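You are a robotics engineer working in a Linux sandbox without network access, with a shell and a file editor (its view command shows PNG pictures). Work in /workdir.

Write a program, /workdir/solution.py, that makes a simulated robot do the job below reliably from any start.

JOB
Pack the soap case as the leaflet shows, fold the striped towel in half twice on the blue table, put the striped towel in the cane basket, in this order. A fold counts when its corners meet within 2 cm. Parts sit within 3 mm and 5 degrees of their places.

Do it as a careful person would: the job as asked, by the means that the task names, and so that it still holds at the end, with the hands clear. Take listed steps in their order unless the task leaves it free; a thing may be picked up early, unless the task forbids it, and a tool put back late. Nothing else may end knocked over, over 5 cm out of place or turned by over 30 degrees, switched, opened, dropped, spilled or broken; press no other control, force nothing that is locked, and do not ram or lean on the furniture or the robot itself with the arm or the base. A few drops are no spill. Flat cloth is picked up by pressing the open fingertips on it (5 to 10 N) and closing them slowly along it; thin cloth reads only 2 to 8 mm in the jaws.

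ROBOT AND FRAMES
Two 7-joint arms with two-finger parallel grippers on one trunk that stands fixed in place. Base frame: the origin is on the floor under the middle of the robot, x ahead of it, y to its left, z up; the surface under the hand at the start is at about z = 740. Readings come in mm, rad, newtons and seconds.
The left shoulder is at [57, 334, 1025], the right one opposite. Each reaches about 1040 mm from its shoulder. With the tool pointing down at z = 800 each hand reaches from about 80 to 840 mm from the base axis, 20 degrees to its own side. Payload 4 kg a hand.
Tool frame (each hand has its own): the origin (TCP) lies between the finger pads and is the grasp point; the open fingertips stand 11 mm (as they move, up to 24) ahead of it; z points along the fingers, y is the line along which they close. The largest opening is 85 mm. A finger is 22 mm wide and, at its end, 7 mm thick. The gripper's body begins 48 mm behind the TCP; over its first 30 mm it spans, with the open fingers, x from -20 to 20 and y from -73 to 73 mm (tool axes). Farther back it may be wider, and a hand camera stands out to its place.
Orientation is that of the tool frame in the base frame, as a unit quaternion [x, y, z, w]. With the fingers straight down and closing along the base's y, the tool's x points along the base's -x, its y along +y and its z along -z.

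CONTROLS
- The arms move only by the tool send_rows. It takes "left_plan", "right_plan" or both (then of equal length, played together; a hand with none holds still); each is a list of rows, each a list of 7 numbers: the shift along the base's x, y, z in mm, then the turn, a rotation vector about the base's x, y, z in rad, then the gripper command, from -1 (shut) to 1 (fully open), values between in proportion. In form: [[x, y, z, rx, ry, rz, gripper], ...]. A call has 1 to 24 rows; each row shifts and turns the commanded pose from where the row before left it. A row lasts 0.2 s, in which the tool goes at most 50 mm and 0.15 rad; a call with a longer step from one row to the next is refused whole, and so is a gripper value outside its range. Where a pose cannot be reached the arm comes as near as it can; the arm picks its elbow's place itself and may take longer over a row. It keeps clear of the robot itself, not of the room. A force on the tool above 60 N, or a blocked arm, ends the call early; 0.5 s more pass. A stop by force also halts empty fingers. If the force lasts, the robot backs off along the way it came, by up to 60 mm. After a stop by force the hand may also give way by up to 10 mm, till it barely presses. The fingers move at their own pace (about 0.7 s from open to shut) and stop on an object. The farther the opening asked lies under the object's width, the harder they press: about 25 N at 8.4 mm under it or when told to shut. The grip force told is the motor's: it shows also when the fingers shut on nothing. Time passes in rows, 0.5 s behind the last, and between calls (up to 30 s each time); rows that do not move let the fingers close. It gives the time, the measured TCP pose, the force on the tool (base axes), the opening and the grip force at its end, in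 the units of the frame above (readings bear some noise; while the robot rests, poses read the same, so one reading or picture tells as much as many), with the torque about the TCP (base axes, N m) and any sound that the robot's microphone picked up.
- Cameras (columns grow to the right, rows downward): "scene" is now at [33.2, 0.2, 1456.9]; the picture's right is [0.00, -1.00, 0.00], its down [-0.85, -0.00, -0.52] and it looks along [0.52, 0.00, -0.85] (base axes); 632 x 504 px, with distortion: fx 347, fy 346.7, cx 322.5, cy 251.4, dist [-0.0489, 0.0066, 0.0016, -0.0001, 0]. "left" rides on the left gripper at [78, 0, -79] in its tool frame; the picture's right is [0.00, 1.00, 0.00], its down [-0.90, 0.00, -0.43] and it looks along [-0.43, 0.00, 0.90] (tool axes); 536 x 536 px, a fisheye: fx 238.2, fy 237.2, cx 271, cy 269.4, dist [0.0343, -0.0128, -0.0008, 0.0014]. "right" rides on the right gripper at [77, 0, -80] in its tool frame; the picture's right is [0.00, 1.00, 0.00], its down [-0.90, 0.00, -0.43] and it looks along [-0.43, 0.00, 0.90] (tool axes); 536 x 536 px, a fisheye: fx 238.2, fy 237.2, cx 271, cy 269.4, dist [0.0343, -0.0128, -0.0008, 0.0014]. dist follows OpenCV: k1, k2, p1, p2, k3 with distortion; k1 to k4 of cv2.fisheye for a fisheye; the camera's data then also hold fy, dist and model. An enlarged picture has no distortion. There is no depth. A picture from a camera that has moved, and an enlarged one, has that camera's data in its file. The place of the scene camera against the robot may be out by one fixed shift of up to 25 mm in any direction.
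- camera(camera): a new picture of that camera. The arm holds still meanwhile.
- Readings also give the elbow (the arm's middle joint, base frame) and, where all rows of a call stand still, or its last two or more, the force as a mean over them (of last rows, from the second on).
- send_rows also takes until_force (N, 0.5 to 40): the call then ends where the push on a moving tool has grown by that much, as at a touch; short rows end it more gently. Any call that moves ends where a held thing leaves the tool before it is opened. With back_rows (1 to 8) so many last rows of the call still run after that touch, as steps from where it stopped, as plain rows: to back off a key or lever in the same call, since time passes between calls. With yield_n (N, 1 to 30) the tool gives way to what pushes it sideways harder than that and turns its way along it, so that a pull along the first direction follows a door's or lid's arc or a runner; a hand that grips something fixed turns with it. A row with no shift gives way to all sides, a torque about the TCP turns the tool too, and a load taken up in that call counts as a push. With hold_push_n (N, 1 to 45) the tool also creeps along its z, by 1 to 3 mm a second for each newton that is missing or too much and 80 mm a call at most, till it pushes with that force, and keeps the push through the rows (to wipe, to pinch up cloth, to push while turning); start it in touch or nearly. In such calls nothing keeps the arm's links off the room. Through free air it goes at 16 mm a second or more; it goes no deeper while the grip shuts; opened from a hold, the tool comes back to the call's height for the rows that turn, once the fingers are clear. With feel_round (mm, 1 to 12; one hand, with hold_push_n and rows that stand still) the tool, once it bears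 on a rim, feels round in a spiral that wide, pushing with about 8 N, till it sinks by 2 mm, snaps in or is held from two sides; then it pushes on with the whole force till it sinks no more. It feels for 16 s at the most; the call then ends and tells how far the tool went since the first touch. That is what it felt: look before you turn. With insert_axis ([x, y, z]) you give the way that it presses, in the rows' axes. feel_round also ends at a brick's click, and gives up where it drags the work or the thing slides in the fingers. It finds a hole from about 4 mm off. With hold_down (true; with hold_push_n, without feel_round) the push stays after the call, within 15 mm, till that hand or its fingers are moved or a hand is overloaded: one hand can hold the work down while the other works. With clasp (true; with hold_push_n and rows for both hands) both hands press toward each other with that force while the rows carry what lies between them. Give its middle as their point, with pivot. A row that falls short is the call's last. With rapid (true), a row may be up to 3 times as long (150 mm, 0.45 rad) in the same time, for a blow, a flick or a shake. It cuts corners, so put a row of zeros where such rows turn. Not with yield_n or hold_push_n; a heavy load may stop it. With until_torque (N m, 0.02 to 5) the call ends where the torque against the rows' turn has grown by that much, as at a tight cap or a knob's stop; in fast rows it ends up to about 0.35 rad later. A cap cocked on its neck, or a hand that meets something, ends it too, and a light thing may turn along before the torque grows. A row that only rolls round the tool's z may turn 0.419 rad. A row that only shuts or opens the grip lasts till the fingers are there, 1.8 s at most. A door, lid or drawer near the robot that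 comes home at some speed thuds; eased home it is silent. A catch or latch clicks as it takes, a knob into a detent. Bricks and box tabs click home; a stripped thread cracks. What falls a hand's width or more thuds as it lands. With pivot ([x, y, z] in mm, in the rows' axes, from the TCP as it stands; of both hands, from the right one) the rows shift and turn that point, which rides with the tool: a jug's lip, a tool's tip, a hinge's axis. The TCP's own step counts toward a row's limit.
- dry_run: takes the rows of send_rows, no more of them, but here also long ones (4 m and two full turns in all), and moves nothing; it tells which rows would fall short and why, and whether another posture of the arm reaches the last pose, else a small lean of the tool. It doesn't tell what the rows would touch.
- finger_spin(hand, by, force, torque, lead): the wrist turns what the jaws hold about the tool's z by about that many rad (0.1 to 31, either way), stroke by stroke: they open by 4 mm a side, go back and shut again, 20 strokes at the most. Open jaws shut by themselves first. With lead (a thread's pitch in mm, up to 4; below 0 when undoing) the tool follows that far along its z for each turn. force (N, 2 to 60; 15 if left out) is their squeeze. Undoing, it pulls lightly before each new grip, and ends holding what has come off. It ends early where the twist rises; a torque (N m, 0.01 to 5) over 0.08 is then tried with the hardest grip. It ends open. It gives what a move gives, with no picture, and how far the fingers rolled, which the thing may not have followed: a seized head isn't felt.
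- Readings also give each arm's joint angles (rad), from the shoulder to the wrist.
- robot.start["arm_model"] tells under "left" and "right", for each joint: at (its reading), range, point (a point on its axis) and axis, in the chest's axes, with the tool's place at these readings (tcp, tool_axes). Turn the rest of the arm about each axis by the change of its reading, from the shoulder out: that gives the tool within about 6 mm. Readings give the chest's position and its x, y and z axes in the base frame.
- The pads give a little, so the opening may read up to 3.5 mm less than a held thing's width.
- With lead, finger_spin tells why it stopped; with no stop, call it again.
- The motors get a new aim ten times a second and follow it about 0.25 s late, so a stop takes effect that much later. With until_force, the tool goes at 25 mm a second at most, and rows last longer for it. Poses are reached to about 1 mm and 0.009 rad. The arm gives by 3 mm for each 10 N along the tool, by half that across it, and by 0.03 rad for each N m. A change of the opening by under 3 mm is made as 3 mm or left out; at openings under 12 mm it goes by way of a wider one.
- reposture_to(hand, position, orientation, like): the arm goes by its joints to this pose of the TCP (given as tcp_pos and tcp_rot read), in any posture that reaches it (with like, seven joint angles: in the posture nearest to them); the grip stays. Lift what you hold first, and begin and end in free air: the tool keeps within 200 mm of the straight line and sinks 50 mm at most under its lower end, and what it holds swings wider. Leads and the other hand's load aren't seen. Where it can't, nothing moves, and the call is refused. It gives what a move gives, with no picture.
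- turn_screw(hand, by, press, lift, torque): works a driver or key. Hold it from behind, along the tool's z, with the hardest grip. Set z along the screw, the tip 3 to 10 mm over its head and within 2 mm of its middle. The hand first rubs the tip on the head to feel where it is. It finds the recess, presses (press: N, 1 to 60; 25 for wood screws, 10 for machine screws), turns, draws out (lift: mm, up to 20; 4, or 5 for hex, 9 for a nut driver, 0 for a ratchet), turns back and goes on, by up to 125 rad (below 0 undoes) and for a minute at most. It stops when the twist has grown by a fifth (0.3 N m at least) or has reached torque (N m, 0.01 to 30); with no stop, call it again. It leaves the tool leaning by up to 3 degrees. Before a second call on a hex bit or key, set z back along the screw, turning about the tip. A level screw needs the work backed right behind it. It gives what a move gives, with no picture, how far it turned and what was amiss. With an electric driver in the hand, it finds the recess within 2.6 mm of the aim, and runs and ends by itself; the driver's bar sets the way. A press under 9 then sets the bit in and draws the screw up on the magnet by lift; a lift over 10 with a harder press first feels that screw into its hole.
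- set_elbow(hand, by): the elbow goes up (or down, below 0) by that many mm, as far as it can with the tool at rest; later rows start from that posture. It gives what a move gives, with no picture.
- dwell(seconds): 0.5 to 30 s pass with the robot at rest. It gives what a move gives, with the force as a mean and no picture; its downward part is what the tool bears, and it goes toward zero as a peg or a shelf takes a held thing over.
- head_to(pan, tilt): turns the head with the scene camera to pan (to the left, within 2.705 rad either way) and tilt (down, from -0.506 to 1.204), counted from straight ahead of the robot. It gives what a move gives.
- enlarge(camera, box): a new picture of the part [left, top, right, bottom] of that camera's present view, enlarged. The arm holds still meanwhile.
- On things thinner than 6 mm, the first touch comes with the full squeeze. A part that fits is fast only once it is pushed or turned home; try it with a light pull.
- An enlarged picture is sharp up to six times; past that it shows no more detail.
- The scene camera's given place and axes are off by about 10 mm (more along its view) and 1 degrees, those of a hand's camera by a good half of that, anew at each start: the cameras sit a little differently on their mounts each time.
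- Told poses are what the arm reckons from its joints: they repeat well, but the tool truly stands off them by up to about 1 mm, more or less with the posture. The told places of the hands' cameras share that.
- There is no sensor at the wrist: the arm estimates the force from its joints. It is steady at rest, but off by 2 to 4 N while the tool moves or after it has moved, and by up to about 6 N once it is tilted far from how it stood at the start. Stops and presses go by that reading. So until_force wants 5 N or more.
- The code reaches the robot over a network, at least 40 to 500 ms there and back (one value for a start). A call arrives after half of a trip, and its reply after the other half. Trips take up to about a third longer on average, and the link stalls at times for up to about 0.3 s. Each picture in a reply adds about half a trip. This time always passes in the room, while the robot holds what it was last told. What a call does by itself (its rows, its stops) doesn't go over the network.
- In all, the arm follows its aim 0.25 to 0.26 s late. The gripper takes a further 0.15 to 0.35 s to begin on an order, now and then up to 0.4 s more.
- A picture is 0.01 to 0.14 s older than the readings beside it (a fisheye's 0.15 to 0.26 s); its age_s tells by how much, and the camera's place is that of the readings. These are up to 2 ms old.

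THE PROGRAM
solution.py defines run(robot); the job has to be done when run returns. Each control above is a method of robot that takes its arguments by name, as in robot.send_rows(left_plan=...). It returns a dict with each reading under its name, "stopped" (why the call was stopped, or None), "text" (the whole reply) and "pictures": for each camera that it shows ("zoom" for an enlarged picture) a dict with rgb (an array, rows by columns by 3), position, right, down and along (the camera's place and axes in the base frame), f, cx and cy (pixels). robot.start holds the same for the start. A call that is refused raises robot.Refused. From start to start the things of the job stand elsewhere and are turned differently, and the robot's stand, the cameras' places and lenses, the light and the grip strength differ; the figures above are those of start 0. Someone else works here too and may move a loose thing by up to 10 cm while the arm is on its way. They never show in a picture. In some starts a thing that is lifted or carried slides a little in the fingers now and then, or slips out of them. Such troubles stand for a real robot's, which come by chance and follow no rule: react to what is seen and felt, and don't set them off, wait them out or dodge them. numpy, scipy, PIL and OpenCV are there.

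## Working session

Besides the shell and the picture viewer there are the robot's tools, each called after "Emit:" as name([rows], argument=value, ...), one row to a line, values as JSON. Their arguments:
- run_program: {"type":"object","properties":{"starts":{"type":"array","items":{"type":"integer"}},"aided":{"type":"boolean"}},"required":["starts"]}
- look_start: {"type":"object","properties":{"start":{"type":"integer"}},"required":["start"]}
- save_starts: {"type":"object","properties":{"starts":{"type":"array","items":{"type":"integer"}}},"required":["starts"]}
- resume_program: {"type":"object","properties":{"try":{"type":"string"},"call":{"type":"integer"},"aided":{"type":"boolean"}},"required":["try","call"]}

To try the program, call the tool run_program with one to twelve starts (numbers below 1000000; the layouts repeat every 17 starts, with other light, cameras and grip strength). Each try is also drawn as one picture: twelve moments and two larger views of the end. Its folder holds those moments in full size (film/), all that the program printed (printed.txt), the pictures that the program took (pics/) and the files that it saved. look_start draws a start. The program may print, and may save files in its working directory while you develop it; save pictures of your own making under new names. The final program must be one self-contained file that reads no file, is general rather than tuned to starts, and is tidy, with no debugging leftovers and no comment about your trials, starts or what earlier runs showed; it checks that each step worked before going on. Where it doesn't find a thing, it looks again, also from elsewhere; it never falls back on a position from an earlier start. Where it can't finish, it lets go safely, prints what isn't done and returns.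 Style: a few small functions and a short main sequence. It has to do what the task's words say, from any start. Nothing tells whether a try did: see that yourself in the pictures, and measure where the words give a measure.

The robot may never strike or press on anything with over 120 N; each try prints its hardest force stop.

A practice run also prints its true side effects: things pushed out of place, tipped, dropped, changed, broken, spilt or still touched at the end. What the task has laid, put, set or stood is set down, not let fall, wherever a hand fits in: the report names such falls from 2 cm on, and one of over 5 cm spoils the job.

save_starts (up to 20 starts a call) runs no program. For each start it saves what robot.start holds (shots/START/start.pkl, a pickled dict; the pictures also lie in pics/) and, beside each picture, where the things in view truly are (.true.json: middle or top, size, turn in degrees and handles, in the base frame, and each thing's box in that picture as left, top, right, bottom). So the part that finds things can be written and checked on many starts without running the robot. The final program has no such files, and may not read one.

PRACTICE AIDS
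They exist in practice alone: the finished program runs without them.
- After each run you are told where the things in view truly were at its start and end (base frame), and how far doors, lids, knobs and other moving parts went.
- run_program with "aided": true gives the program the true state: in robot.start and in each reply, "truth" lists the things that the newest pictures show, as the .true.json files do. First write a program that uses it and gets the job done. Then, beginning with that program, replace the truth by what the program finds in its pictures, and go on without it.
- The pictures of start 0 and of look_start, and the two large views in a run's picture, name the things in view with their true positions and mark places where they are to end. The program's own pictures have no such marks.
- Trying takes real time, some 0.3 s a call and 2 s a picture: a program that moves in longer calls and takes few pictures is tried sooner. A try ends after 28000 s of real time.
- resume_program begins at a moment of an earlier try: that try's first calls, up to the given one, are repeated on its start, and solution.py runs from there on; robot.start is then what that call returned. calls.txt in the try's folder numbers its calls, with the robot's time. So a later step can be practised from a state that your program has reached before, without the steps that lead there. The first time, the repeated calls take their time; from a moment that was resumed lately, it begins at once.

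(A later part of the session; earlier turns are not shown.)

Emit:
run_program(starts=[424,441,458,475,492,509,526,543,560,577,594,611], aided=true)

```text
start 424: the program ran to its end; ended at 108 s after 48 calls; force stops 0; side effects: hamam basket is still touched; hamam towel is still touched; picture: runs/033_start424/film.png
truly, at the start (base frame, mm): copper soap case middle [591.0, 302.0, 756.0], turned -89.0 degrees; soap strainer middle [437.0, 235.0, 761.0], turned 119.0 degrees; laurel soap middle [458.0, 396.0, 757.0], turned 101.0 degrees; rose soap middle [537.0, 437.0, 757.0], turned 122.0 degrees; pumice stone middle [455.0, 482.0, 757.0], turned 86.0 degrees; henna pot middle [618.0, 509.0, 757.0], turned -173.0 degrees; copper case lid middle [708.0, 363.0, 769.0], turned -80.0 degrees; striped towel middle [586.0, -70.0, 741.0], its own corners [[445.0, 139.0, 741.0], [443.0, -262.0, 741.0], [720.0, -274.0, 741.0], [722.0, 127.0, 741.0]], 100% lying open; blue table top [700.0, -20.0, 740.0], turned -90.0 degrees; hamam basket top [576.0, -428.0, 745.0], turned -91.0 degrees
truly, at the end (base frame, mm): copper soap case middle [591.0, 302.0, 756.0], turned -89.0 degrees; soap strainer middle [437.0, 235.0, 761.0], turned 119.0 degrees; laurel soap middle [458.0, 396.0, 757.0], turned 101.0 degrees; rose soap middle [537.0, 437.0, 757.0], turned 122.0 degrees; pumice stone middle [455.0, 482.0, 757.0], turned 86.0 degrees; henna pot middle [618.0, 509.0, 757.0], turned -173.0 degrees; copper case lid middle [708.0, 363.0, 769.0], turned -80.0 degrees; striped towel middle [584.0, -404.0, 756.0], its own corners [[621.0, -226.0, 741.0], [475.0, -442.0, 745.0], [472.0, -438.0, 742.0], [606.0, -237.0, 743.0]], 33% lying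 open; blue table top [700.0, -20.0, 740.0], turned -90.0 degrees; hamam basket top [579.0, -598.0, 745.0], turned -91.0 degrees; cane basket middle [579.0, -598.0, 760.0], turned -91.0 degrees

start 441: the program ran to its end; ended at 123 s after 56 calls; force stops 0; side effects: none; picture: runs/033_start441/film.png
truly, at the start (base frame, mm): copper soap case middle [591.0, 302.0, 756.0], turned -89.0 degrees; soap strainer middle [437.0, 235.0, 761.0], turned 119.0 degrees; laurel soap middle [458.0, 396.0, 757.0], turned 101.0 degrees; rose soap middle [537.0, 437.0, 757.0], turned 122.0 degrees; pumice stone middle [455.0, 482.0, 757.0], turned 86.0 degrees; henna pot middle [618.0, 509.0, 757.0], turned -173.0 degrees; copper case lid middle [708.0, 363.0, 769.0], turned -80.0 degrees; striped towel middle [586.0, -70.0, 741.0], its own corners [[445.0, 139.0, 741.0], [443.0, -262.0, 741.0], [720.0, -274.0, 741.0], [722.0, 127.0, 741.0]], 100% lying open; blue table top [700.0, -20.0, 740.0], turned -90.0 degrees; hamam basket top [576.0, -428.0, 745.0], turned -91.0 degrees
truly, at the end (base frame, mm): copper soap case middle [591.0, 302.0, 756.0], turned -89.0 degrees; soap strainer middle [437.0, 235.0, 761.0], turned 119.0 degrees; laurel soap middle [458.0, 396.0, 757.0], turned 101.0 degrees; rose soap middle [537.0, 437.0, 757.0], turned 122.0 degrees; pumice stone middle [455.0, 482.0, 757.0], turned 86.0 degrees; henna pot middle [618.0, 509.0, 757.0], turned -173.0 degrees; copper case lid middle [708.0, 363.0, 769.0], turned -80.0 degrees; striped towel middle [530.0, 48.0, 757.0], its own corners [[488.0, 83.0, 785.0], [456.0, 0.0, 741.0], [461.0, 25.0, 775.0], [460.0, 50.0, 768.0]], 19% lying open; blue table top [700.0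, -20.0, 740.0], turned -90.0 degrees; hamam basket top [576.0, -428.0, 745.0], turned -91.0 degrees; cane basket middle [576.0, -428.0, 760.0], turned -91.0 degrees

start 458: the program ran to its end; ended at 120 s after 57 calls; force stops 0; side effects: none; picture: runs/033_start458/film.png
truly, at the start (base frame, mm): copper soap case middle [591.0, 302.0, 756.0], turned -89.0 degrees; soap strainer middle [437.0, 235.0, 761.0], turned 119.0 degrees; laurel soap middle [458.0, 396.0, 757.0], turned 101.0 degrees; rose soap middle [537.0, 437.0, 757.0], turned 122.0 degrees; pumice stone middle [455.0, 482.0, 757.0], turned 86.0 degrees; henna pot middle [618.0, 509.0, 757.0], turned -173.0 degrees; copper case lid middle [708.0, 363.0, 769.0], turned -80.0 degrees; striped towel middle [586.0, -70.0, 741.0], its own corners [[445.0, 139.0, 741.0], [443.0, -262.0, 741.0], [720.0, -274.0, 741.0], [722.0, 127.0, 741.0]], 100% lying open; blue table top [700.0, -20.0, 740.0], turned -90.0 degrees; hamam basket top [576.0, -428.0, 745.0], turned -91.0 degrees
truly, at the end (base frame, mm): copper soap case middle [591.0, 302.0, 756.0], turned -89.0 degrees; soap strainer middle [437.0, 235.0, 761.0], turned 119.0 degrees; laurel soap middle [458.0, 396.0, 757.0], turned 101.0 degrees; rose soap middle [537.0, 437.0, 757.0], turned 122.0 degrees; pumice stone middle [455.0, 482.0, 757.0], turned 86.0 degrees; henna pot middle [618.0, 509.0, 757.0], turned -173.0 degrees; copper case lid middle [708.0, 363.0, 769.0], turned -80.0 degrees; striped towel middle [557.0, -370.0, 758.0], its own corners [[636.0, -211.0, 741.0], [499.0, -408.0, 747.0], [444.0, -369.0, 746.0], [624.0, -221.0, 743.0]], 42% lying open; blue table top [700.0, -20.0, 740.0],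 turned -90.0 degrees; hamam basket top [576.0, -428.0, 745.0], turned -91.0 degrees; cane basket middle [576.0, -428.0, 760.0], turned -91.0 degrees

start 475: the program ran to its end; ended at 116 s after 55 calls; force stops 0; side effects: none; picture: runs/033_start475/film.png
truly, at the start (base frame, mm): copper soap case middle [591.0, 302.0, 756.0], turned -89.0 degrees; soap strainer middle [437.0, 235.0, 761.0], turned 119.0 degrees; laurel soap middle [458.0, 397.0, 757.0], turned 101.0 degrees; rose soap middle [537.0, 437.0, 757.0], turned 123.0 degrees; pumice stone middle [455.0, 482.0, 757.0], turned 86.0 degrees; henna pot middle [618.0, 509.0, 757.0], turned -173.0 degrees; copper case lid middle [708.0, 364.0, 769.0], turned -80.0 degrees; striped towel middle [587.0, -70.0, 741.0], its own corners [[445.0, 140.0, 741.0], [443.0, -262.0, 741.0], [720.0, -273.0, 741.0], [722.0, 127.0, 741.0]], 100% lying open; blue table top [700.0, -20.0, 740.0], turned -90.0 degrees; hamam basket top [577.0, -427.0, 745.0], turned -91.0 degrees
truly, at the end (base frame, mm): copper soap case middle [591.0, 302.0, 756.0], turned -89.0 degrees; soap strainer middle [437.0, 235.0, 761.0], turned 119.0 degrees; laurel soap middle [458.0, 397.0, 757.0], turned 101.0 degrees; rose soap middle [537.0, 437.0, 757.0], turned 123.0 degrees; pumice stone middle [455.0, 482.0, 757.0], turned 86.0 degrees; henna pot middle [618.0, 509.0, 757.0], turned -173.0 degrees; copper case lid middle [708.0, 364.0, 769.0], turned -80.0 degrees; striped towel middle [571.0, -399.0, 761.0], its own corners [[559.0, -242.0, 741.0], [466.0, -440.0, 748.0], [463.0, -418.0, 746.0], [570.0, -246.0, 741.0]], 28% lying open; blue table top [700.0, -20.0, 740.0], turned -90.0 degrees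; hamam basket top [577.0, -427.0, 745.0], turned -91.0 degrees; cane basket middle [577.0, -427.0, 760.0], turned -91.0 degrees

start 492: the program ran to its end; ended at 120 s after 54 calls; force stops 0; side effects: none; picture: runs/033_start492/film.png
truly, at the start (base frame, mm): copper soap case middle [591.0, 302.0, 756.0], turned -89.0 degrees; soap strainer middle [437.0, 235.0, 761.0], turned 119.0 degrees; laurel soap middle [458.0, 397.0, 757.0], turned 101.0 degrees; rose soap middle [537.0, 437.0, 757.0], turned 123.0 degrees; pumice stone middle [455.0, 482.0, 757.0], turned 86.0 degrees; henna pot middle [618.0, 509.0, 757.0], turned -173.0 degrees; copper case lid middle [708.0, 364.0, 769.0], turned -80.0 degrees; striped towel middle [587.0, -70.0, 741.0], its own corners [[445.0, 140.0, 741.0], [443.0, -262.0, 741.0], [720.0, -273.0, 741.0], [722.0, 127.0, 741.0]], 100% lying open; blue table top [700.0, -20.0, 740.0], turned -90.0 degrees; hamam basket top [577.0, -427.0, 745.0], turned -91.0 degrees
truly, at the end (base frame, mm): copper soap case middle [591.0, 302.0, 756.0], turned -89.0 degrees; soap strainer middle [437.0, 235.0, 761.0], turned 119.0 degrees; laurel soap middle [458.0, 397.0, 757.0], turned 101.0 degrees; rose soap middle [537.0, 437.0, 757.0], turned 123.0 degrees; pumice stone middle [455.0, 482.0, 757.0], turned 86.0 degrees; henna pot middle [618.0, 509.0, 757.0], turned -173.0 degrees; copper case lid middle [708.0, 364.0, 769.0], turned -80.0 degrees; striped towel middle [580.0, -400.0, 759.0], its own corners [[643.0, -241.0, 741.0], [468.0, -428.0, 748.0], [473.0, -474.0, 746.0], [628.0, -249.0, 743.0]], 34% lying open; blue table top [700.0, -20.0, 740.0], turned -90.0 degrees; hamam basket top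 [577.0, -427.0, 745.0], turned -91.0 degrees; cane basket middle [577.0, -427.0, 760.0], turned -91.0 degrees

start 509: the program ran to its end; ended at 111 s after 51 calls; force stops 0; side effects: none; picture: runs/033_start509/film.png
truly, at the start (base frame, mm): copper soap case middle [591.0, 302.0, 756.0], turned -89.0 degrees; soap strainer middle [437.0, 235.0, 761.0], turned 119.0 degrees; laurel soap middle [458.0, 396.0, 757.0], turned 101.0 degrees; rose soap middle [537.0, 437.0, 757.0], turned 122.0 degrees; pumice stone middle [455.0, 482.0, 757.0], turned 86.0 degrees; henna pot middle [618.0, 509.0, 757.0], turned -173.0 degrees; copper case lid middle [708.0, 363.0, 769.0], turned -80.0 degrees; striped towel middle [586.0, -70.0, 741.0], its own corners [[445.0, 139.0, 741.0], [443.0, -262.0, 741.0], [720.0, -274.0, 741.0], [722.0, 127.0, 741.0]], 100% lying open; blue table top [700.0, -20.0, 740.0], turned -90.0 degrees; hamam basket top [576.0, -428.0, 745.0], turned -91.0 degrees
truly, at the end (base frame, mm): copper soap case middle [591.0, 302.0, 756.0], turned -89.0 degrees; soap strainer middle [437.0, 235.0, 761.0], turned 119.0 degrees; laurel soap middle [458.0, 396.0, 757.0], turned 101.0 degrees; rose soap middle [537.0, 437.0, 757.0], turned 122.0 degrees; pumice stone middle [455.0, 482.0, 757.0], turned 86.0 degrees; henna pot middle [618.0, 509.0, 757.0], turned -173.0 degrees; copper case lid middle [708.0, 363.0, 769.0], turned -80.0 degrees; striped towel middle [567.0, -477.0, 757.0], its own corners [[474.0, -435.0, 746.0], [492.0, -402.0, 746.0], [481.0, -446.0, 749.0], [474.0, -449.0, 748.0]], 19% lying open; blue table top [700.0, -20.0, 740.0], turned -90.0 degrees; hamam basket top [576.0, -428.0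, 745.0], turned -91.0 degrees; cane basket middle [576.0, -428.0, 760.0], turned -91.0 degrees

start 526: the program ran to its end; ended at 93 s after 44 calls; force stops 0; side effects: hamam basket is still touched; hamam towel is still touched; picture: runs/033_start526/film.png
truly, at the start (base frame, mm): copper soap case middle [591.0, 302.0, 756.0], turned -89.0 degrees; soap strainer middle [437.0, 235.0, 761.0], turned 119.0 degrees; laurel soap middle [458.0, 396.0, 757.0], turned 101.0 degrees; rose soap middle [537.0, 437.0, 757.0], turned 122.0 degrees; pumice stone middle [455.0, 482.0, 757.0], turned 86.0 degrees; henna pot middle [618.0, 509.0, 757.0], turned -173.0 degrees; copper case lid middle [708.0, 363.0, 769.0], turned -80.0 degrees; striped towel middle [586.0, -70.0, 741.0], its own corners [[445.0, 139.0, 741.0], [443.0, -262.0, 741.0], [720.0, -274.0, 741.0], [722.0, 127.0, 741.0]], 100% lying open; blue table top [700.0, -20.0, 740.0], turned -90.0 degrees; hamam basket top [576.0, -428.0, 745.0], turned -91.0 degrees
truly, at the end (base frame, mm): copper soap case middle [591.0, 302.0, 756.0], turned -89.0 degrees; soap strainer middle [437.0, 235.0, 761.0], turned 119.0 degrees; laurel soap middle [458.0, 396.0, 757.0], turned 101.0 degrees; rose soap middle [537.0, 437.0, 757.0], turned 122.0 degrees; pumice stone middle [455.0, 482.0, 757.0], turned 86.0 degrees; henna pot middle [618.0, 509.0, 757.0], turned -173.0 degrees; copper case lid middle [708.0, 363.0, 769.0], turned -80.0 degrees; striped towel middle [583.0, -400.0, 755.0], its own corners [[623.0, -221.0, 741.0], [483.0, -426.0, 743.0], [482.0, -418.0, 741.0], [609.0, -231.0, 743.0]], 32% lying open; blue table top [700.0, -20.0, 740.0], turned -90.0 degrees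; hamam basket top [581.0, -597.0, 745.0], turned -90.0 degrees; cane basket middle [581.0, -597.0, 760.0], turned -90.0 degrees

start 543: the program ran to its end; ended at 105 s after 44 calls; force stops 1, the hardest at 60 N; side effects: hamam towel is still touched; picture: runs/033_start543/film.png
truly, at the start (base frame, mm): copper soap case middle [591.0, 302.0, 756.0], turned -89.0 degrees; soap strainer middle [437.0, 235.0, 761.0], turned 119.0 degrees; laurel soap middle [458.0, 396.0, 757.0], turned 101.0 degrees; rose soap middle [537.0, 437.0, 757.0], turned 122.0 degrees; pumice stone middle [455.0, 482.0, 757.0], turned 86.0 degrees; henna pot middle [618.0, 509.0, 757.0], turned -173.0 degrees; copper case lid middle [708.0, 363.0, 769.0], turned -80.0 degrees; striped towel middle [586.0, -70.0, 741.0], its own corners [[445.0, 139.0, 741.0], [443.0, -262.0, 741.0], [720.0, -274.0, 741.0], [722.0, 127.0, 741.0]], 100% lying open; blue table top [700.0, -20.0, 740.0], turned -90.0 degrees; hamam basket top [576.0, -428.0, 745.0], turned -91.0 degrees
truly, at the end (base frame, mm): copper soap case middle [591.0, 302.0, 756.0], turned -89.0 degrees; soap strainer middle [437.0, 235.0, 761.0], turned 119.0 degrees; laurel soap middle [458.0, 396.0, 757.0], turned 101.0 degrees; rose soap middle [537.0, 437.0, 757.0], turned 122.0 degrees; pumice stone middle [455.0, 482.0, 757.0], turned 86.0 degrees; henna pot middle [618.0, 509.0, 757.0], turned -173.0 degrees; copper case lid middle [708.0, 363.0, 769.0], turned -80.0 degrees; striped towel middle [574.0, -467.0, 762.0], its own corners [[490.0, -402.0, 741.0], [492.0, -413.0, 746.0], [490.0, -410.0, 744.0], [489.0, -413.0, 743.0]], 17% lying open; blue table top [700.0, -20.0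, 740.0], turned -90.0 degrees; hamam basket top [583.0, -610.0, 745.0], turned -90.0 degrees; cane basket middle [583.0, -610.0, 760.0], turned -90.0 degrees

start 560: the program ran to its end; ended at 124 s after 51 calls; force stops 0; side effects: none; picture: runs/033_start560/film.png
truly, at the start (base frame, mm): copper soap case middle [591.0, 302.0, 756.0], turned -89.0 degrees; soap strainer middle [437.0, 235.0, 761.0], turned 119.0 degrees; laurel soap middle [458.0, 396.0, 757.0], turned 101.0 degrees; rose soap middle [537.0, 437.0, 757.0], turned 122.0 degrees; pumice stone middle [455.0, 482.0, 757.0], turned 86.0 degrees; henna pot middle [618.0, 509.0, 757.0], turned -173.0 degrees; copper case lid middle [708.0, 363.0, 769.0], turned -80.0 degrees; striped towel middle [586.0, -70.0, 741.0], its own corners [[445.0, 139.0, 741.0], [443.0, -262.0, 741.0], [720.0, -274.0, 741.0], [722.0, 127.0, 741.0]], 100% lying open; blue table top [700.0, -20.0, 740.0], turned -90.0 degrees; hamam basket top [576.0, -428.0, 745.0], turned -91.0 degrees; cane basket middle [576.0, -428.0, 760.0], turned -91.0 degrees
truly, at the end (base frame, mm): copper soap case middle [591.0, 302.0, 756.0], turned -89.0 degrees; soap strainer middle [437.0, 235.0, 761.0], turned 119.0 degrees; laurel soap middle [458.0, 396.0, 757.0], turned 101.0 degrees; rose soap middle [537.0, 437.0, 757.0], turned 122.0 degrees; pumice stone middle [455.0, 482.0, 757.0], turned 86.0 degrees; henna pot middle [618.0, 509.0, 757.0], turned -173.0 degrees; copper case lid middle [708.0, 363.0, 769.0], turned -80.0 degrees; striped towel middle [585.0, -398.0, 757.0], its own corners [[656.0, -242.0, 741.0], [466.0, -415.0, 748.0], [468.0, -404.0, 746.0], [640.0, -252.0, 743.0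]], 36% lying open; blue table top [700.0, -20.0, 740.0], turned -90.0 degrees; hamam basket top [576.0, -428.0, 745.0], turned -91.0 degrees; cane basket middle [576.0, -428.0, 760.0], turned -91.0 degrees

start 577: the program ran to its end; ended at 133 s after 54 calls; force stops 0; side effects: none; picture: runs/033_start577/film.png
truly, at the start (base frame, mm): copper soap case middle [591.0, 302.0, 756.0], turned -89.0 degrees; soap strainer middle [437.0, 235.0, 761.0], turned 119.0 degrees; laurel soap middle [458.0, 396.0, 757.0], turned 101.0 degrees; rose soap middle [537.0, 437.0, 757.0], turned 122.0 degrees; pumice stone middle [455.0, 482.0, 757.0], turned 86.0 degrees; henna pot middle [618.0, 509.0, 757.0], turned -173.0 degrees; copper case lid middle [708.0, 363.0, 769.0], turned -80.0 degrees; striped towel middle [586.0, -70.0, 741.0], its own corners [[445.0, 139.0, 741.0], [443.0, -262.0, 741.0], [720.0, -274.0, 741.0], [722.0, 127.0, 741.0]], 100% lying open; blue table top [700.0, -20.0, 740.0], turned -90.0 degrees; hamam basket top [576.0, -428.0, 745.0], turned -91.0 degrees
truly, at the end (base frame, mm): copper soap case middle [591.0, 302.0, 756.0], turned -89.0 degrees; soap strainer middle [437.0, 235.0, 761.0], turned 119.0 degrees; laurel soap middle [458.0, 396.0, 757.0], turned 101.0 degrees; rose soap middle [537.0, 437.0, 757.0], turned 122.0 degrees; pumice stone middle [455.0, 482.0, 757.0], turned 86.0 degrees; henna pot middle [618.0, 509.0, 757.0], turned -173.0 degrees; copper case lid middle [708.0, 363.0, 769.0], turned -80.0 degrees; striped towel middle [548.0, -432.0, 755.0], its own corners [[540.0, -328.0, 766.0], [510.0, -456.0, 778.0], [524.0, -327.0, 777.0], [531.0, -327.0, 764.0]], 25% lying open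; blue table top [700.0, -20.0, 740.0], turned -90.0 degrees; hamam basket top [576.0, -428.0, 745.0], turned -91.0 degrees; cane basket middle [576.0, -428.0, 760.0], turned -91.0 degrees

start 594: the program ran to its end; ended at 132 s after 54 calls; force stops 0; side effects: none; picture: runs/033_start594/film.png
truly, at the start (base frame, mm): copper soap case middle [591.0, 302.0, 756.0], turned -89.0 degrees; soap strainer middle [437.0, 235.0, 761.0], turned 119.0 degrees; laurel soap middle [458.0, 397.0, 757.0], turned 101.0 degrees; rose soap middle [537.0, 437.0, 757.0], turned 123.0 degrees; pumice stone middle [455.0, 482.0, 757.0], turned 86.0 degrees; henna pot middle [618.0, 509.0, 757.0], turned -173.0 degrees; copper case lid middle [708.0, 364.0, 769.0], turned -80.0 degrees; striped towel middle [587.0, -70.0, 741.0], its own corners [[445.0, 140.0, 741.0], [443.0, -262.0, 741.0], [720.0, -273.0, 741.0], [722.0, 127.0, 741.0]], 100% lying open; blue table top [700.0, -20.0, 740.0], turned -90.0 degrees; hamam basket top [577.0, -427.0, 745.0], turned -91.0 degrees; cane basket middle [577.0, -427.0, 760.0], turned -91.0 degrees; leaflet middle [920.0, 177.0, 873.0], turned -94.0 degrees
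truly, at the end (base frame, mm): copper soap case middle [591.0, 302.0, 756.0], turned -89.0 degrees; soap strainer middle [437.0, 235.0, 761.0], turned 119.0 degrees; laurel soap middle [458.0, 397.0, 757.0], turned 101.0 degrees; rose soap middle [537.0, 437.0, 757.0], turned 123.0 degrees; pumice stone middle [455.0, 482.0, 757.0], turned 86.0 degrees; henna pot middle [618.0, 509.0, 757.0], turned -173.0 degrees; copper case lid middle [708.0, 364.0, 769.0], turned -80.0 degrees; striped towel middle [582.0, -405.0, 758.0], its own corners [[645.0, -245.0, 741.0], [466.0, -437.0, 746.0], [490.0, -468.0, 746.0], [632.0, -255.0, 743.0]], 35% lying open; blue table top [700.0, -20.0, 740.0], turned -90.0 degrees; hamam basket top [577.0, -427.0, 745.0], turned -91.0 degrees; cane basket middle [577.0, -427.0, 760.0], turned -91.0 degrees

start 611: the program ran to its end; ended at 118 s after 54 calls; force stops 0; side effects: none; picture: runs/033_start611/film.png
truly, at the start (base frame, mm): copper soap case middle [591.0, 302.0, 756.0], turned -89.0 degrees; soap strainer middle [437.0, 235.0, 761.0], turned 119.0 degrees; laurel soap middle [458.0, 396.0, 757.0], turned 101.0 degrees; rose soap middle [537.0, 437.0, 757.0], turned 122.0 degrees; pumice stone middle [455.0, 482.0, 757.0], turned 86.0 degrees; henna pot middle [618.0, 509.0, 757.0], turned -173.0 degrees; copper case lid middle [708.0, 363.0, 769.0], turned -80.0 degrees; striped towel middle [586.0, -70.0, 741.0], its own corners [[445.0, 139.0, 741.0], [443.0, -262.0, 741.0], [720.0, -274.0, 741.0], [722.0, 127.0, 741.0]], 100% lying open; blue table top [700.0, -20.0, 740.0], turned -90.0 degrees; hamam basket top [576.0, -428.0, 745.0], turned -91.0 degrees
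truly, at the end (base frame, mm): copper soap case middle [591.0, 302.0, 756.0], turned -89.0 degrees; soap strainer middle [437.0, 235.0, 761.0], turned 119.0 degrees; laurel soap middle [458.0, 396.0, 757.0], turned 101.0 degrees; rose soap middle [537.0, 437.0, 757.0], turned 122.0 degrees; pumice stone middle [455.0, 482.0, 757.0], turned 86.0 degrees; henna pot middle [618.0, 509.0, 757.0], turned -173.0 degrees; copper case lid middle [708.0, 363.0, 769.0], turned -80.0 degrees; striped towel middle [577.0, -397.0, 757.0], its own corners [[641.0, -270.0, 741.0], [509.0, -394.0, 747.0], [486.0, -337.0, 770.0], [623.0, -278.0, 742.0]], 36% lying open; blue table top [700.0, -20.0, 740.0], turned -90.0 degrees; hamam basket top [576.0, -428.0, 745.0], turned -91.0 degrees; cane basket middle [576.0, -428.0, 760.0], turned -91.0 degrees
```

```bash
cd /workdir; for d in runs/033_*; do grep -E "^V|free|fenced|grasp|END|  open|SHORT|STOP" $d/log.txt | cut -c1-130; done
```

```text
V 0 12 5 4 {'o': 44, 'hz': 52, 'F': 7}
   free NL(1,12,0) NR(0,-8,5) FR(-1,0,3) FL(0,-4,2) at 448,56 top 30 S 21
   fenced NL(2,13,0) NR(-1,-7,5) FR(-1,-1,3) FL(-1,-5,2) at 451,69 top 29 S 21
   grasp NL(2,16,0) NR(0,-10,6) FR(-2,-4,4) FL(0,-1,2) at 449,63 top 29 S 27
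   SHORT drag right 26 [ 579.7 -490.6  804.7] [-0.361, 0.808, -0.098, 1.47, 0.091, 0.86, 0.218]
V 1 18 5 4 {'o': 56, 'hz': 52, 'F': 7}
STOP stopped in row 2 (right hand): the held thing left the tool; the commanded pose is now the
   free NL(21,40,53) NR(-13,-36,0) FR(-1,-13,29) FL(-6,10,39) at 473,31 top 58 S 99
   fenced NL(22,40,41) NR(-10,-38,0) FR(-6,-13,35) FL(-7,11,26) at 465,40 top 51 S 94
   grasp NL(21,45,45) NR(-10,-40,0) FR(-5,-15,34) FL(-7,10,27) at 466,39 top 51 S 101
   END NL(22,44,44) NR(-10,-40,0) FR(-5,-14,34) FL(-6,10,27) at 466,39 top 51 S 99
   open 0.19
V 2 12 10 4 {'o': 44, 'hz': 70, 'F': 7}
   free NL(1,13,0) NR(0,-8,5) FR(-2,-2,3) FL(1,-2,2) at 447,56 top 27 S 22
STOP stopped in row 3 (left hand): the held thing left the tool; the commanded pose is now the 
   fenced NL(1,12,0) NR(0,-8,4) FR(-2,-3,2) FL(2,-2,2) at 451,65 top 27 S 20
   grasp NL(0,13,0) NR(4,-10,5) FR(-4,-3,2) FL(0,-1,2) at 453,67 top 34 S 24
   END NL(85,91,0) NR(-52,-106,6) FR(-107,-67,5) FL(73,81,2) at 550,-302 top 70 S 249
   open 0.42
V 3 18 10 4 {'o': 56, 'hz': 70, 'F': 7}
   free NL(2,15,0) NR(0,-9,4) FR(-2,-4,2) FL(1,-2,2) at 450,67 top 26 S 24
   fenced NL(2,14,0) NR(-1,-7,4) FR(-3,-4,2) FL(2,-2,2) at 455,75 top 26 S 22
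   grasp NL(2,15,0) NR(0,-9,5) FR(-3,-5,3) FL(2,-2,1) at 455,74 top 40 S 25
   END NL(44,94,0) NR(-48,-104,7) FR(-52,-82,5) FL(56,90,0) at 514,-336 top 50 S 220
   open 0.28
V 4 12 5 7 {'o': 44, 'hz': 100, 'F': 7}
   free NL(2,14,0) NR(0,-8,5) FR(-1,-3,3) FL(0,-2,2) at 447,60 top 28 S 23
   fenced NL(2,14,0) NR(-1,-8,5) FR(-2,-2,3) FL(0,-2,2) at 450,70 top 27 S 23
   grasp NL(2,18,0) NR(0,-12,5) FR(-3,-7,3) FL(0,2,2) at 448,67 top 30 S 30
   END NL(90,107,0) NR(-85,-80,7) FR(-80,-126,5) FL(75,99,2) at 553,-348 top 46 S 288
   open 0.34
V 5 18 5 7 {'o': 56, 'hz': 100, 'F': 7}
   free NL(2,16,0) NR(0,-8,4) FR(-2,-4,2) FL(-1,-5,1) at 449,55 top 26 S 24
   fenced NL(3,15,0) NR(1,-6,4) FR(-2,-4,2) FL(-1,-5,1) at 452,66 top 24 S 21
   grasp NL(0,14,0) NR(6,-3,5) FR(-4,-6,3) FL(-2,-6,1) at 450,61 top 33 S 21
   END NL(-6,-2,5) NR(12,31,5) FR(1,-13,8) FL(-6,-16,7) at 480,-433 top 52 S 50
   open 0.19
V 6 12 10 7 {'o': 44, 'hz': 52, 'F': 12}
   free NL(1,11,0) NR(-1,-7,5) FR(0,0,3) FL(-1,-4,2) at 448,55 top 30 S 19
STOP stopped in row 3 (left hand): the held thing left the tool; the commanded pose is now the 
   fenced NL(2,12,0) NR(0,-6,5) FR(0,-2,3) FL(0,-4,2) at 451,63 top 30 S 19
   grasp NL(1,12,0) NR(0,-7,5) FR(0,-1,3) FL(0,-4,2) at 452,63 top 31 S 20
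   SHORT drag right 25 [ 577.2 -490.3  803.5] [-0.36, 0.805, -0.098, 1.482, 0.096, 0.85, 0.213]
V 7 18 10 7 {'o': 56, 'hz': 52, 'F': 12}
   free NL(2,8,0) NR(-2,-6,5) FR(0,2,3) FL(0,-4,2) at 448,56 top 21 S 14
STOP stopped in row 3 (left hand): the held thing left the tool; the commanded pose is now the 
   fenced NL(2,7,0) NR(-1,-4,4) FR(0,1,3) FL(0,-3,1) at 451,66 top 21 S 12
   grasp NL(2,8,0) NR(0,-4,5) FR(0,0,3) FL(0,-4,1) at 454,73 top 32 S 13
STOP stopped in row 14 (right hand): the force on the tool passed its limit at 60 N (the readin
   SHORT drag right 24 [ 578.  -492.8  803.4] [-0.363, 0.806, -0.098, 1.475, 0.096, 0.859, 0.222]
V 8 12 5 10 {'o': 44, 'hz': 70, 'F': 12}
   free NL(1,14,0) NR(0,-8,5) FR(0,0,2) FL(0,-6,1) at 447,53 top 32 S 23
   fenced NL(1,13,0) NR(-1,-8,5) FR(0,0,2) FL(-1,-6,1) at 449,63 top 31 S 22
   grasp NL(1,14,0) NR(0,-8,5) FR(0,0,2) FL(-1,-5,1) at 451,62 top 34 S 23
   END NL(98,86,0) NR(-92,-87,7) FR(-90,-76,5) FL(82,76,2) at 557,-328 top 47 S 257
   open 0.36
V 9 18 5 10 {'o': 56, 'hz': 70, 'F': 12}
   free NL(-2,41,37) NR(1,-64,37) FR(3,1,61) FL(-3,21,49) at 482,64 top 61 S 105
STOP stopped in row 4 (left hand): the held thing left the tool; the commanded pose is now the 
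   fenced NL(-12,37,19) NR(11,-71,31) FR(0,12,46) FL(1,21,33) at 479,86 top 46 S 111
   grasp NL(-10,36,19) NR(19,-75,38) FR(-5,17,44) FL(-3,23,32) at 482,86 top 44 S 116
   END NL(14,32,25) NR(-16,-96,37) FR(-2,32,36) FL(5,32,23) at 526,-359 top 48 S 132
   open 0.25
V 10 12 10 10 {'o': 44, 'hz': 100, 'F': 12}
   free NL(0,14,0) NR(0,-8,5) FR(0,-4,3) FL(0,-2,2) at 450,61 top 26 S 23
STOP stopped in row 3 (left hand): the held thing left the tool; the commanded pose is now the 
   fenced NL(1,13,0) NR(0,-8,4) FR(-2,-4,2) FL(1,-2,2) at 455,70 top 27 S 21
   grasp NL(0,15,0) NR(2,-9,7) FR(-2,-7,5) FL(1,0,2) at 456,69 top 29 S 25
   END NL(87,106,0) NR(-92,-86,5) FR(-68,-117,5) FL(74,96,2) at 558,-351 top 46 S 272
   open 0.35
V 11 18 10 10 {'o': 56, 'hz': 100, 'F': 12}
   free NL(2,12,0) NR(0,-7,5) FR(-2,-1,3) FL(0,-4,2) at 451,68 top 29 S 20
STOP stopped in row 3 (left hand): the held thing left the tool; the commanded pose is now the 
   fenced NL(0,10,0) NR(1,-3,5) FR(0,-1,3) FL(-1,-5,2) at 453,77 top 26 S 15
   grasp NL(0,10,0) NR(3,-4,5) FR(-1,0,3) FL(-1,-6,2) at 455,77 top 39 S 16
   END NL(76,50,0) NR(-56,-74,6) FR(-79,-17,29) FL(58,42,1) at 564,-319 top 56 S 181
   open 0.36
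```

```bash
cd /workdir; ls; ls dev runs | head -80; wc -l dev/*.py
```

```text
dev
my
pics
runs
shots
solution.py
start0
dev:
base.py
crop.py
e1.py
e2.py
e3.py
e4.py
fitleaf.py
kin.py
leaf.py
mont.py
rect.py
util.py

runs:
002_start1
003_start0
004_start0
005_start0
006_start16
007_start0
007_start5
007_start6
007_start8
008_start101
008_start118
008_start135
008_start16
008_start33
008_start50
008_start67
008_start84
009_start16
009_start33
009_start50
009_start67
010_start16
011_start1
011_start10
011_start12
011_start16
012_start220
012_start237
012_start254
012_start271
012_start288
012_start305
012_start322
012_start339
012_start356
012_start373
012_start390
012_start407
013_start209
013_start379
014_start209
014_start379
015_start220
015_start237
015_start254
015_start271
015_start288
015_start305
016_start220
016_start237
016_start254
016_start271
016_start288
016_start305
017_start220
017_start237
017_start254
017_start271
017_start288
017_start305
018_start220
019_start220
019_start237
020_start220
020_start237
  391 dev/base.py
    7 dev/crop.py
   44 dev/e1.py
   38 dev/e2.py
   12 dev/e3.py
   13 dev/e4.py
   34 dev/fitleaf.py
   22 dev/kin.py
   38 dev/leaf.py
   15 dev/mont.py
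   20 dev/rect.py
    4 dev/util.py
  638 total
```

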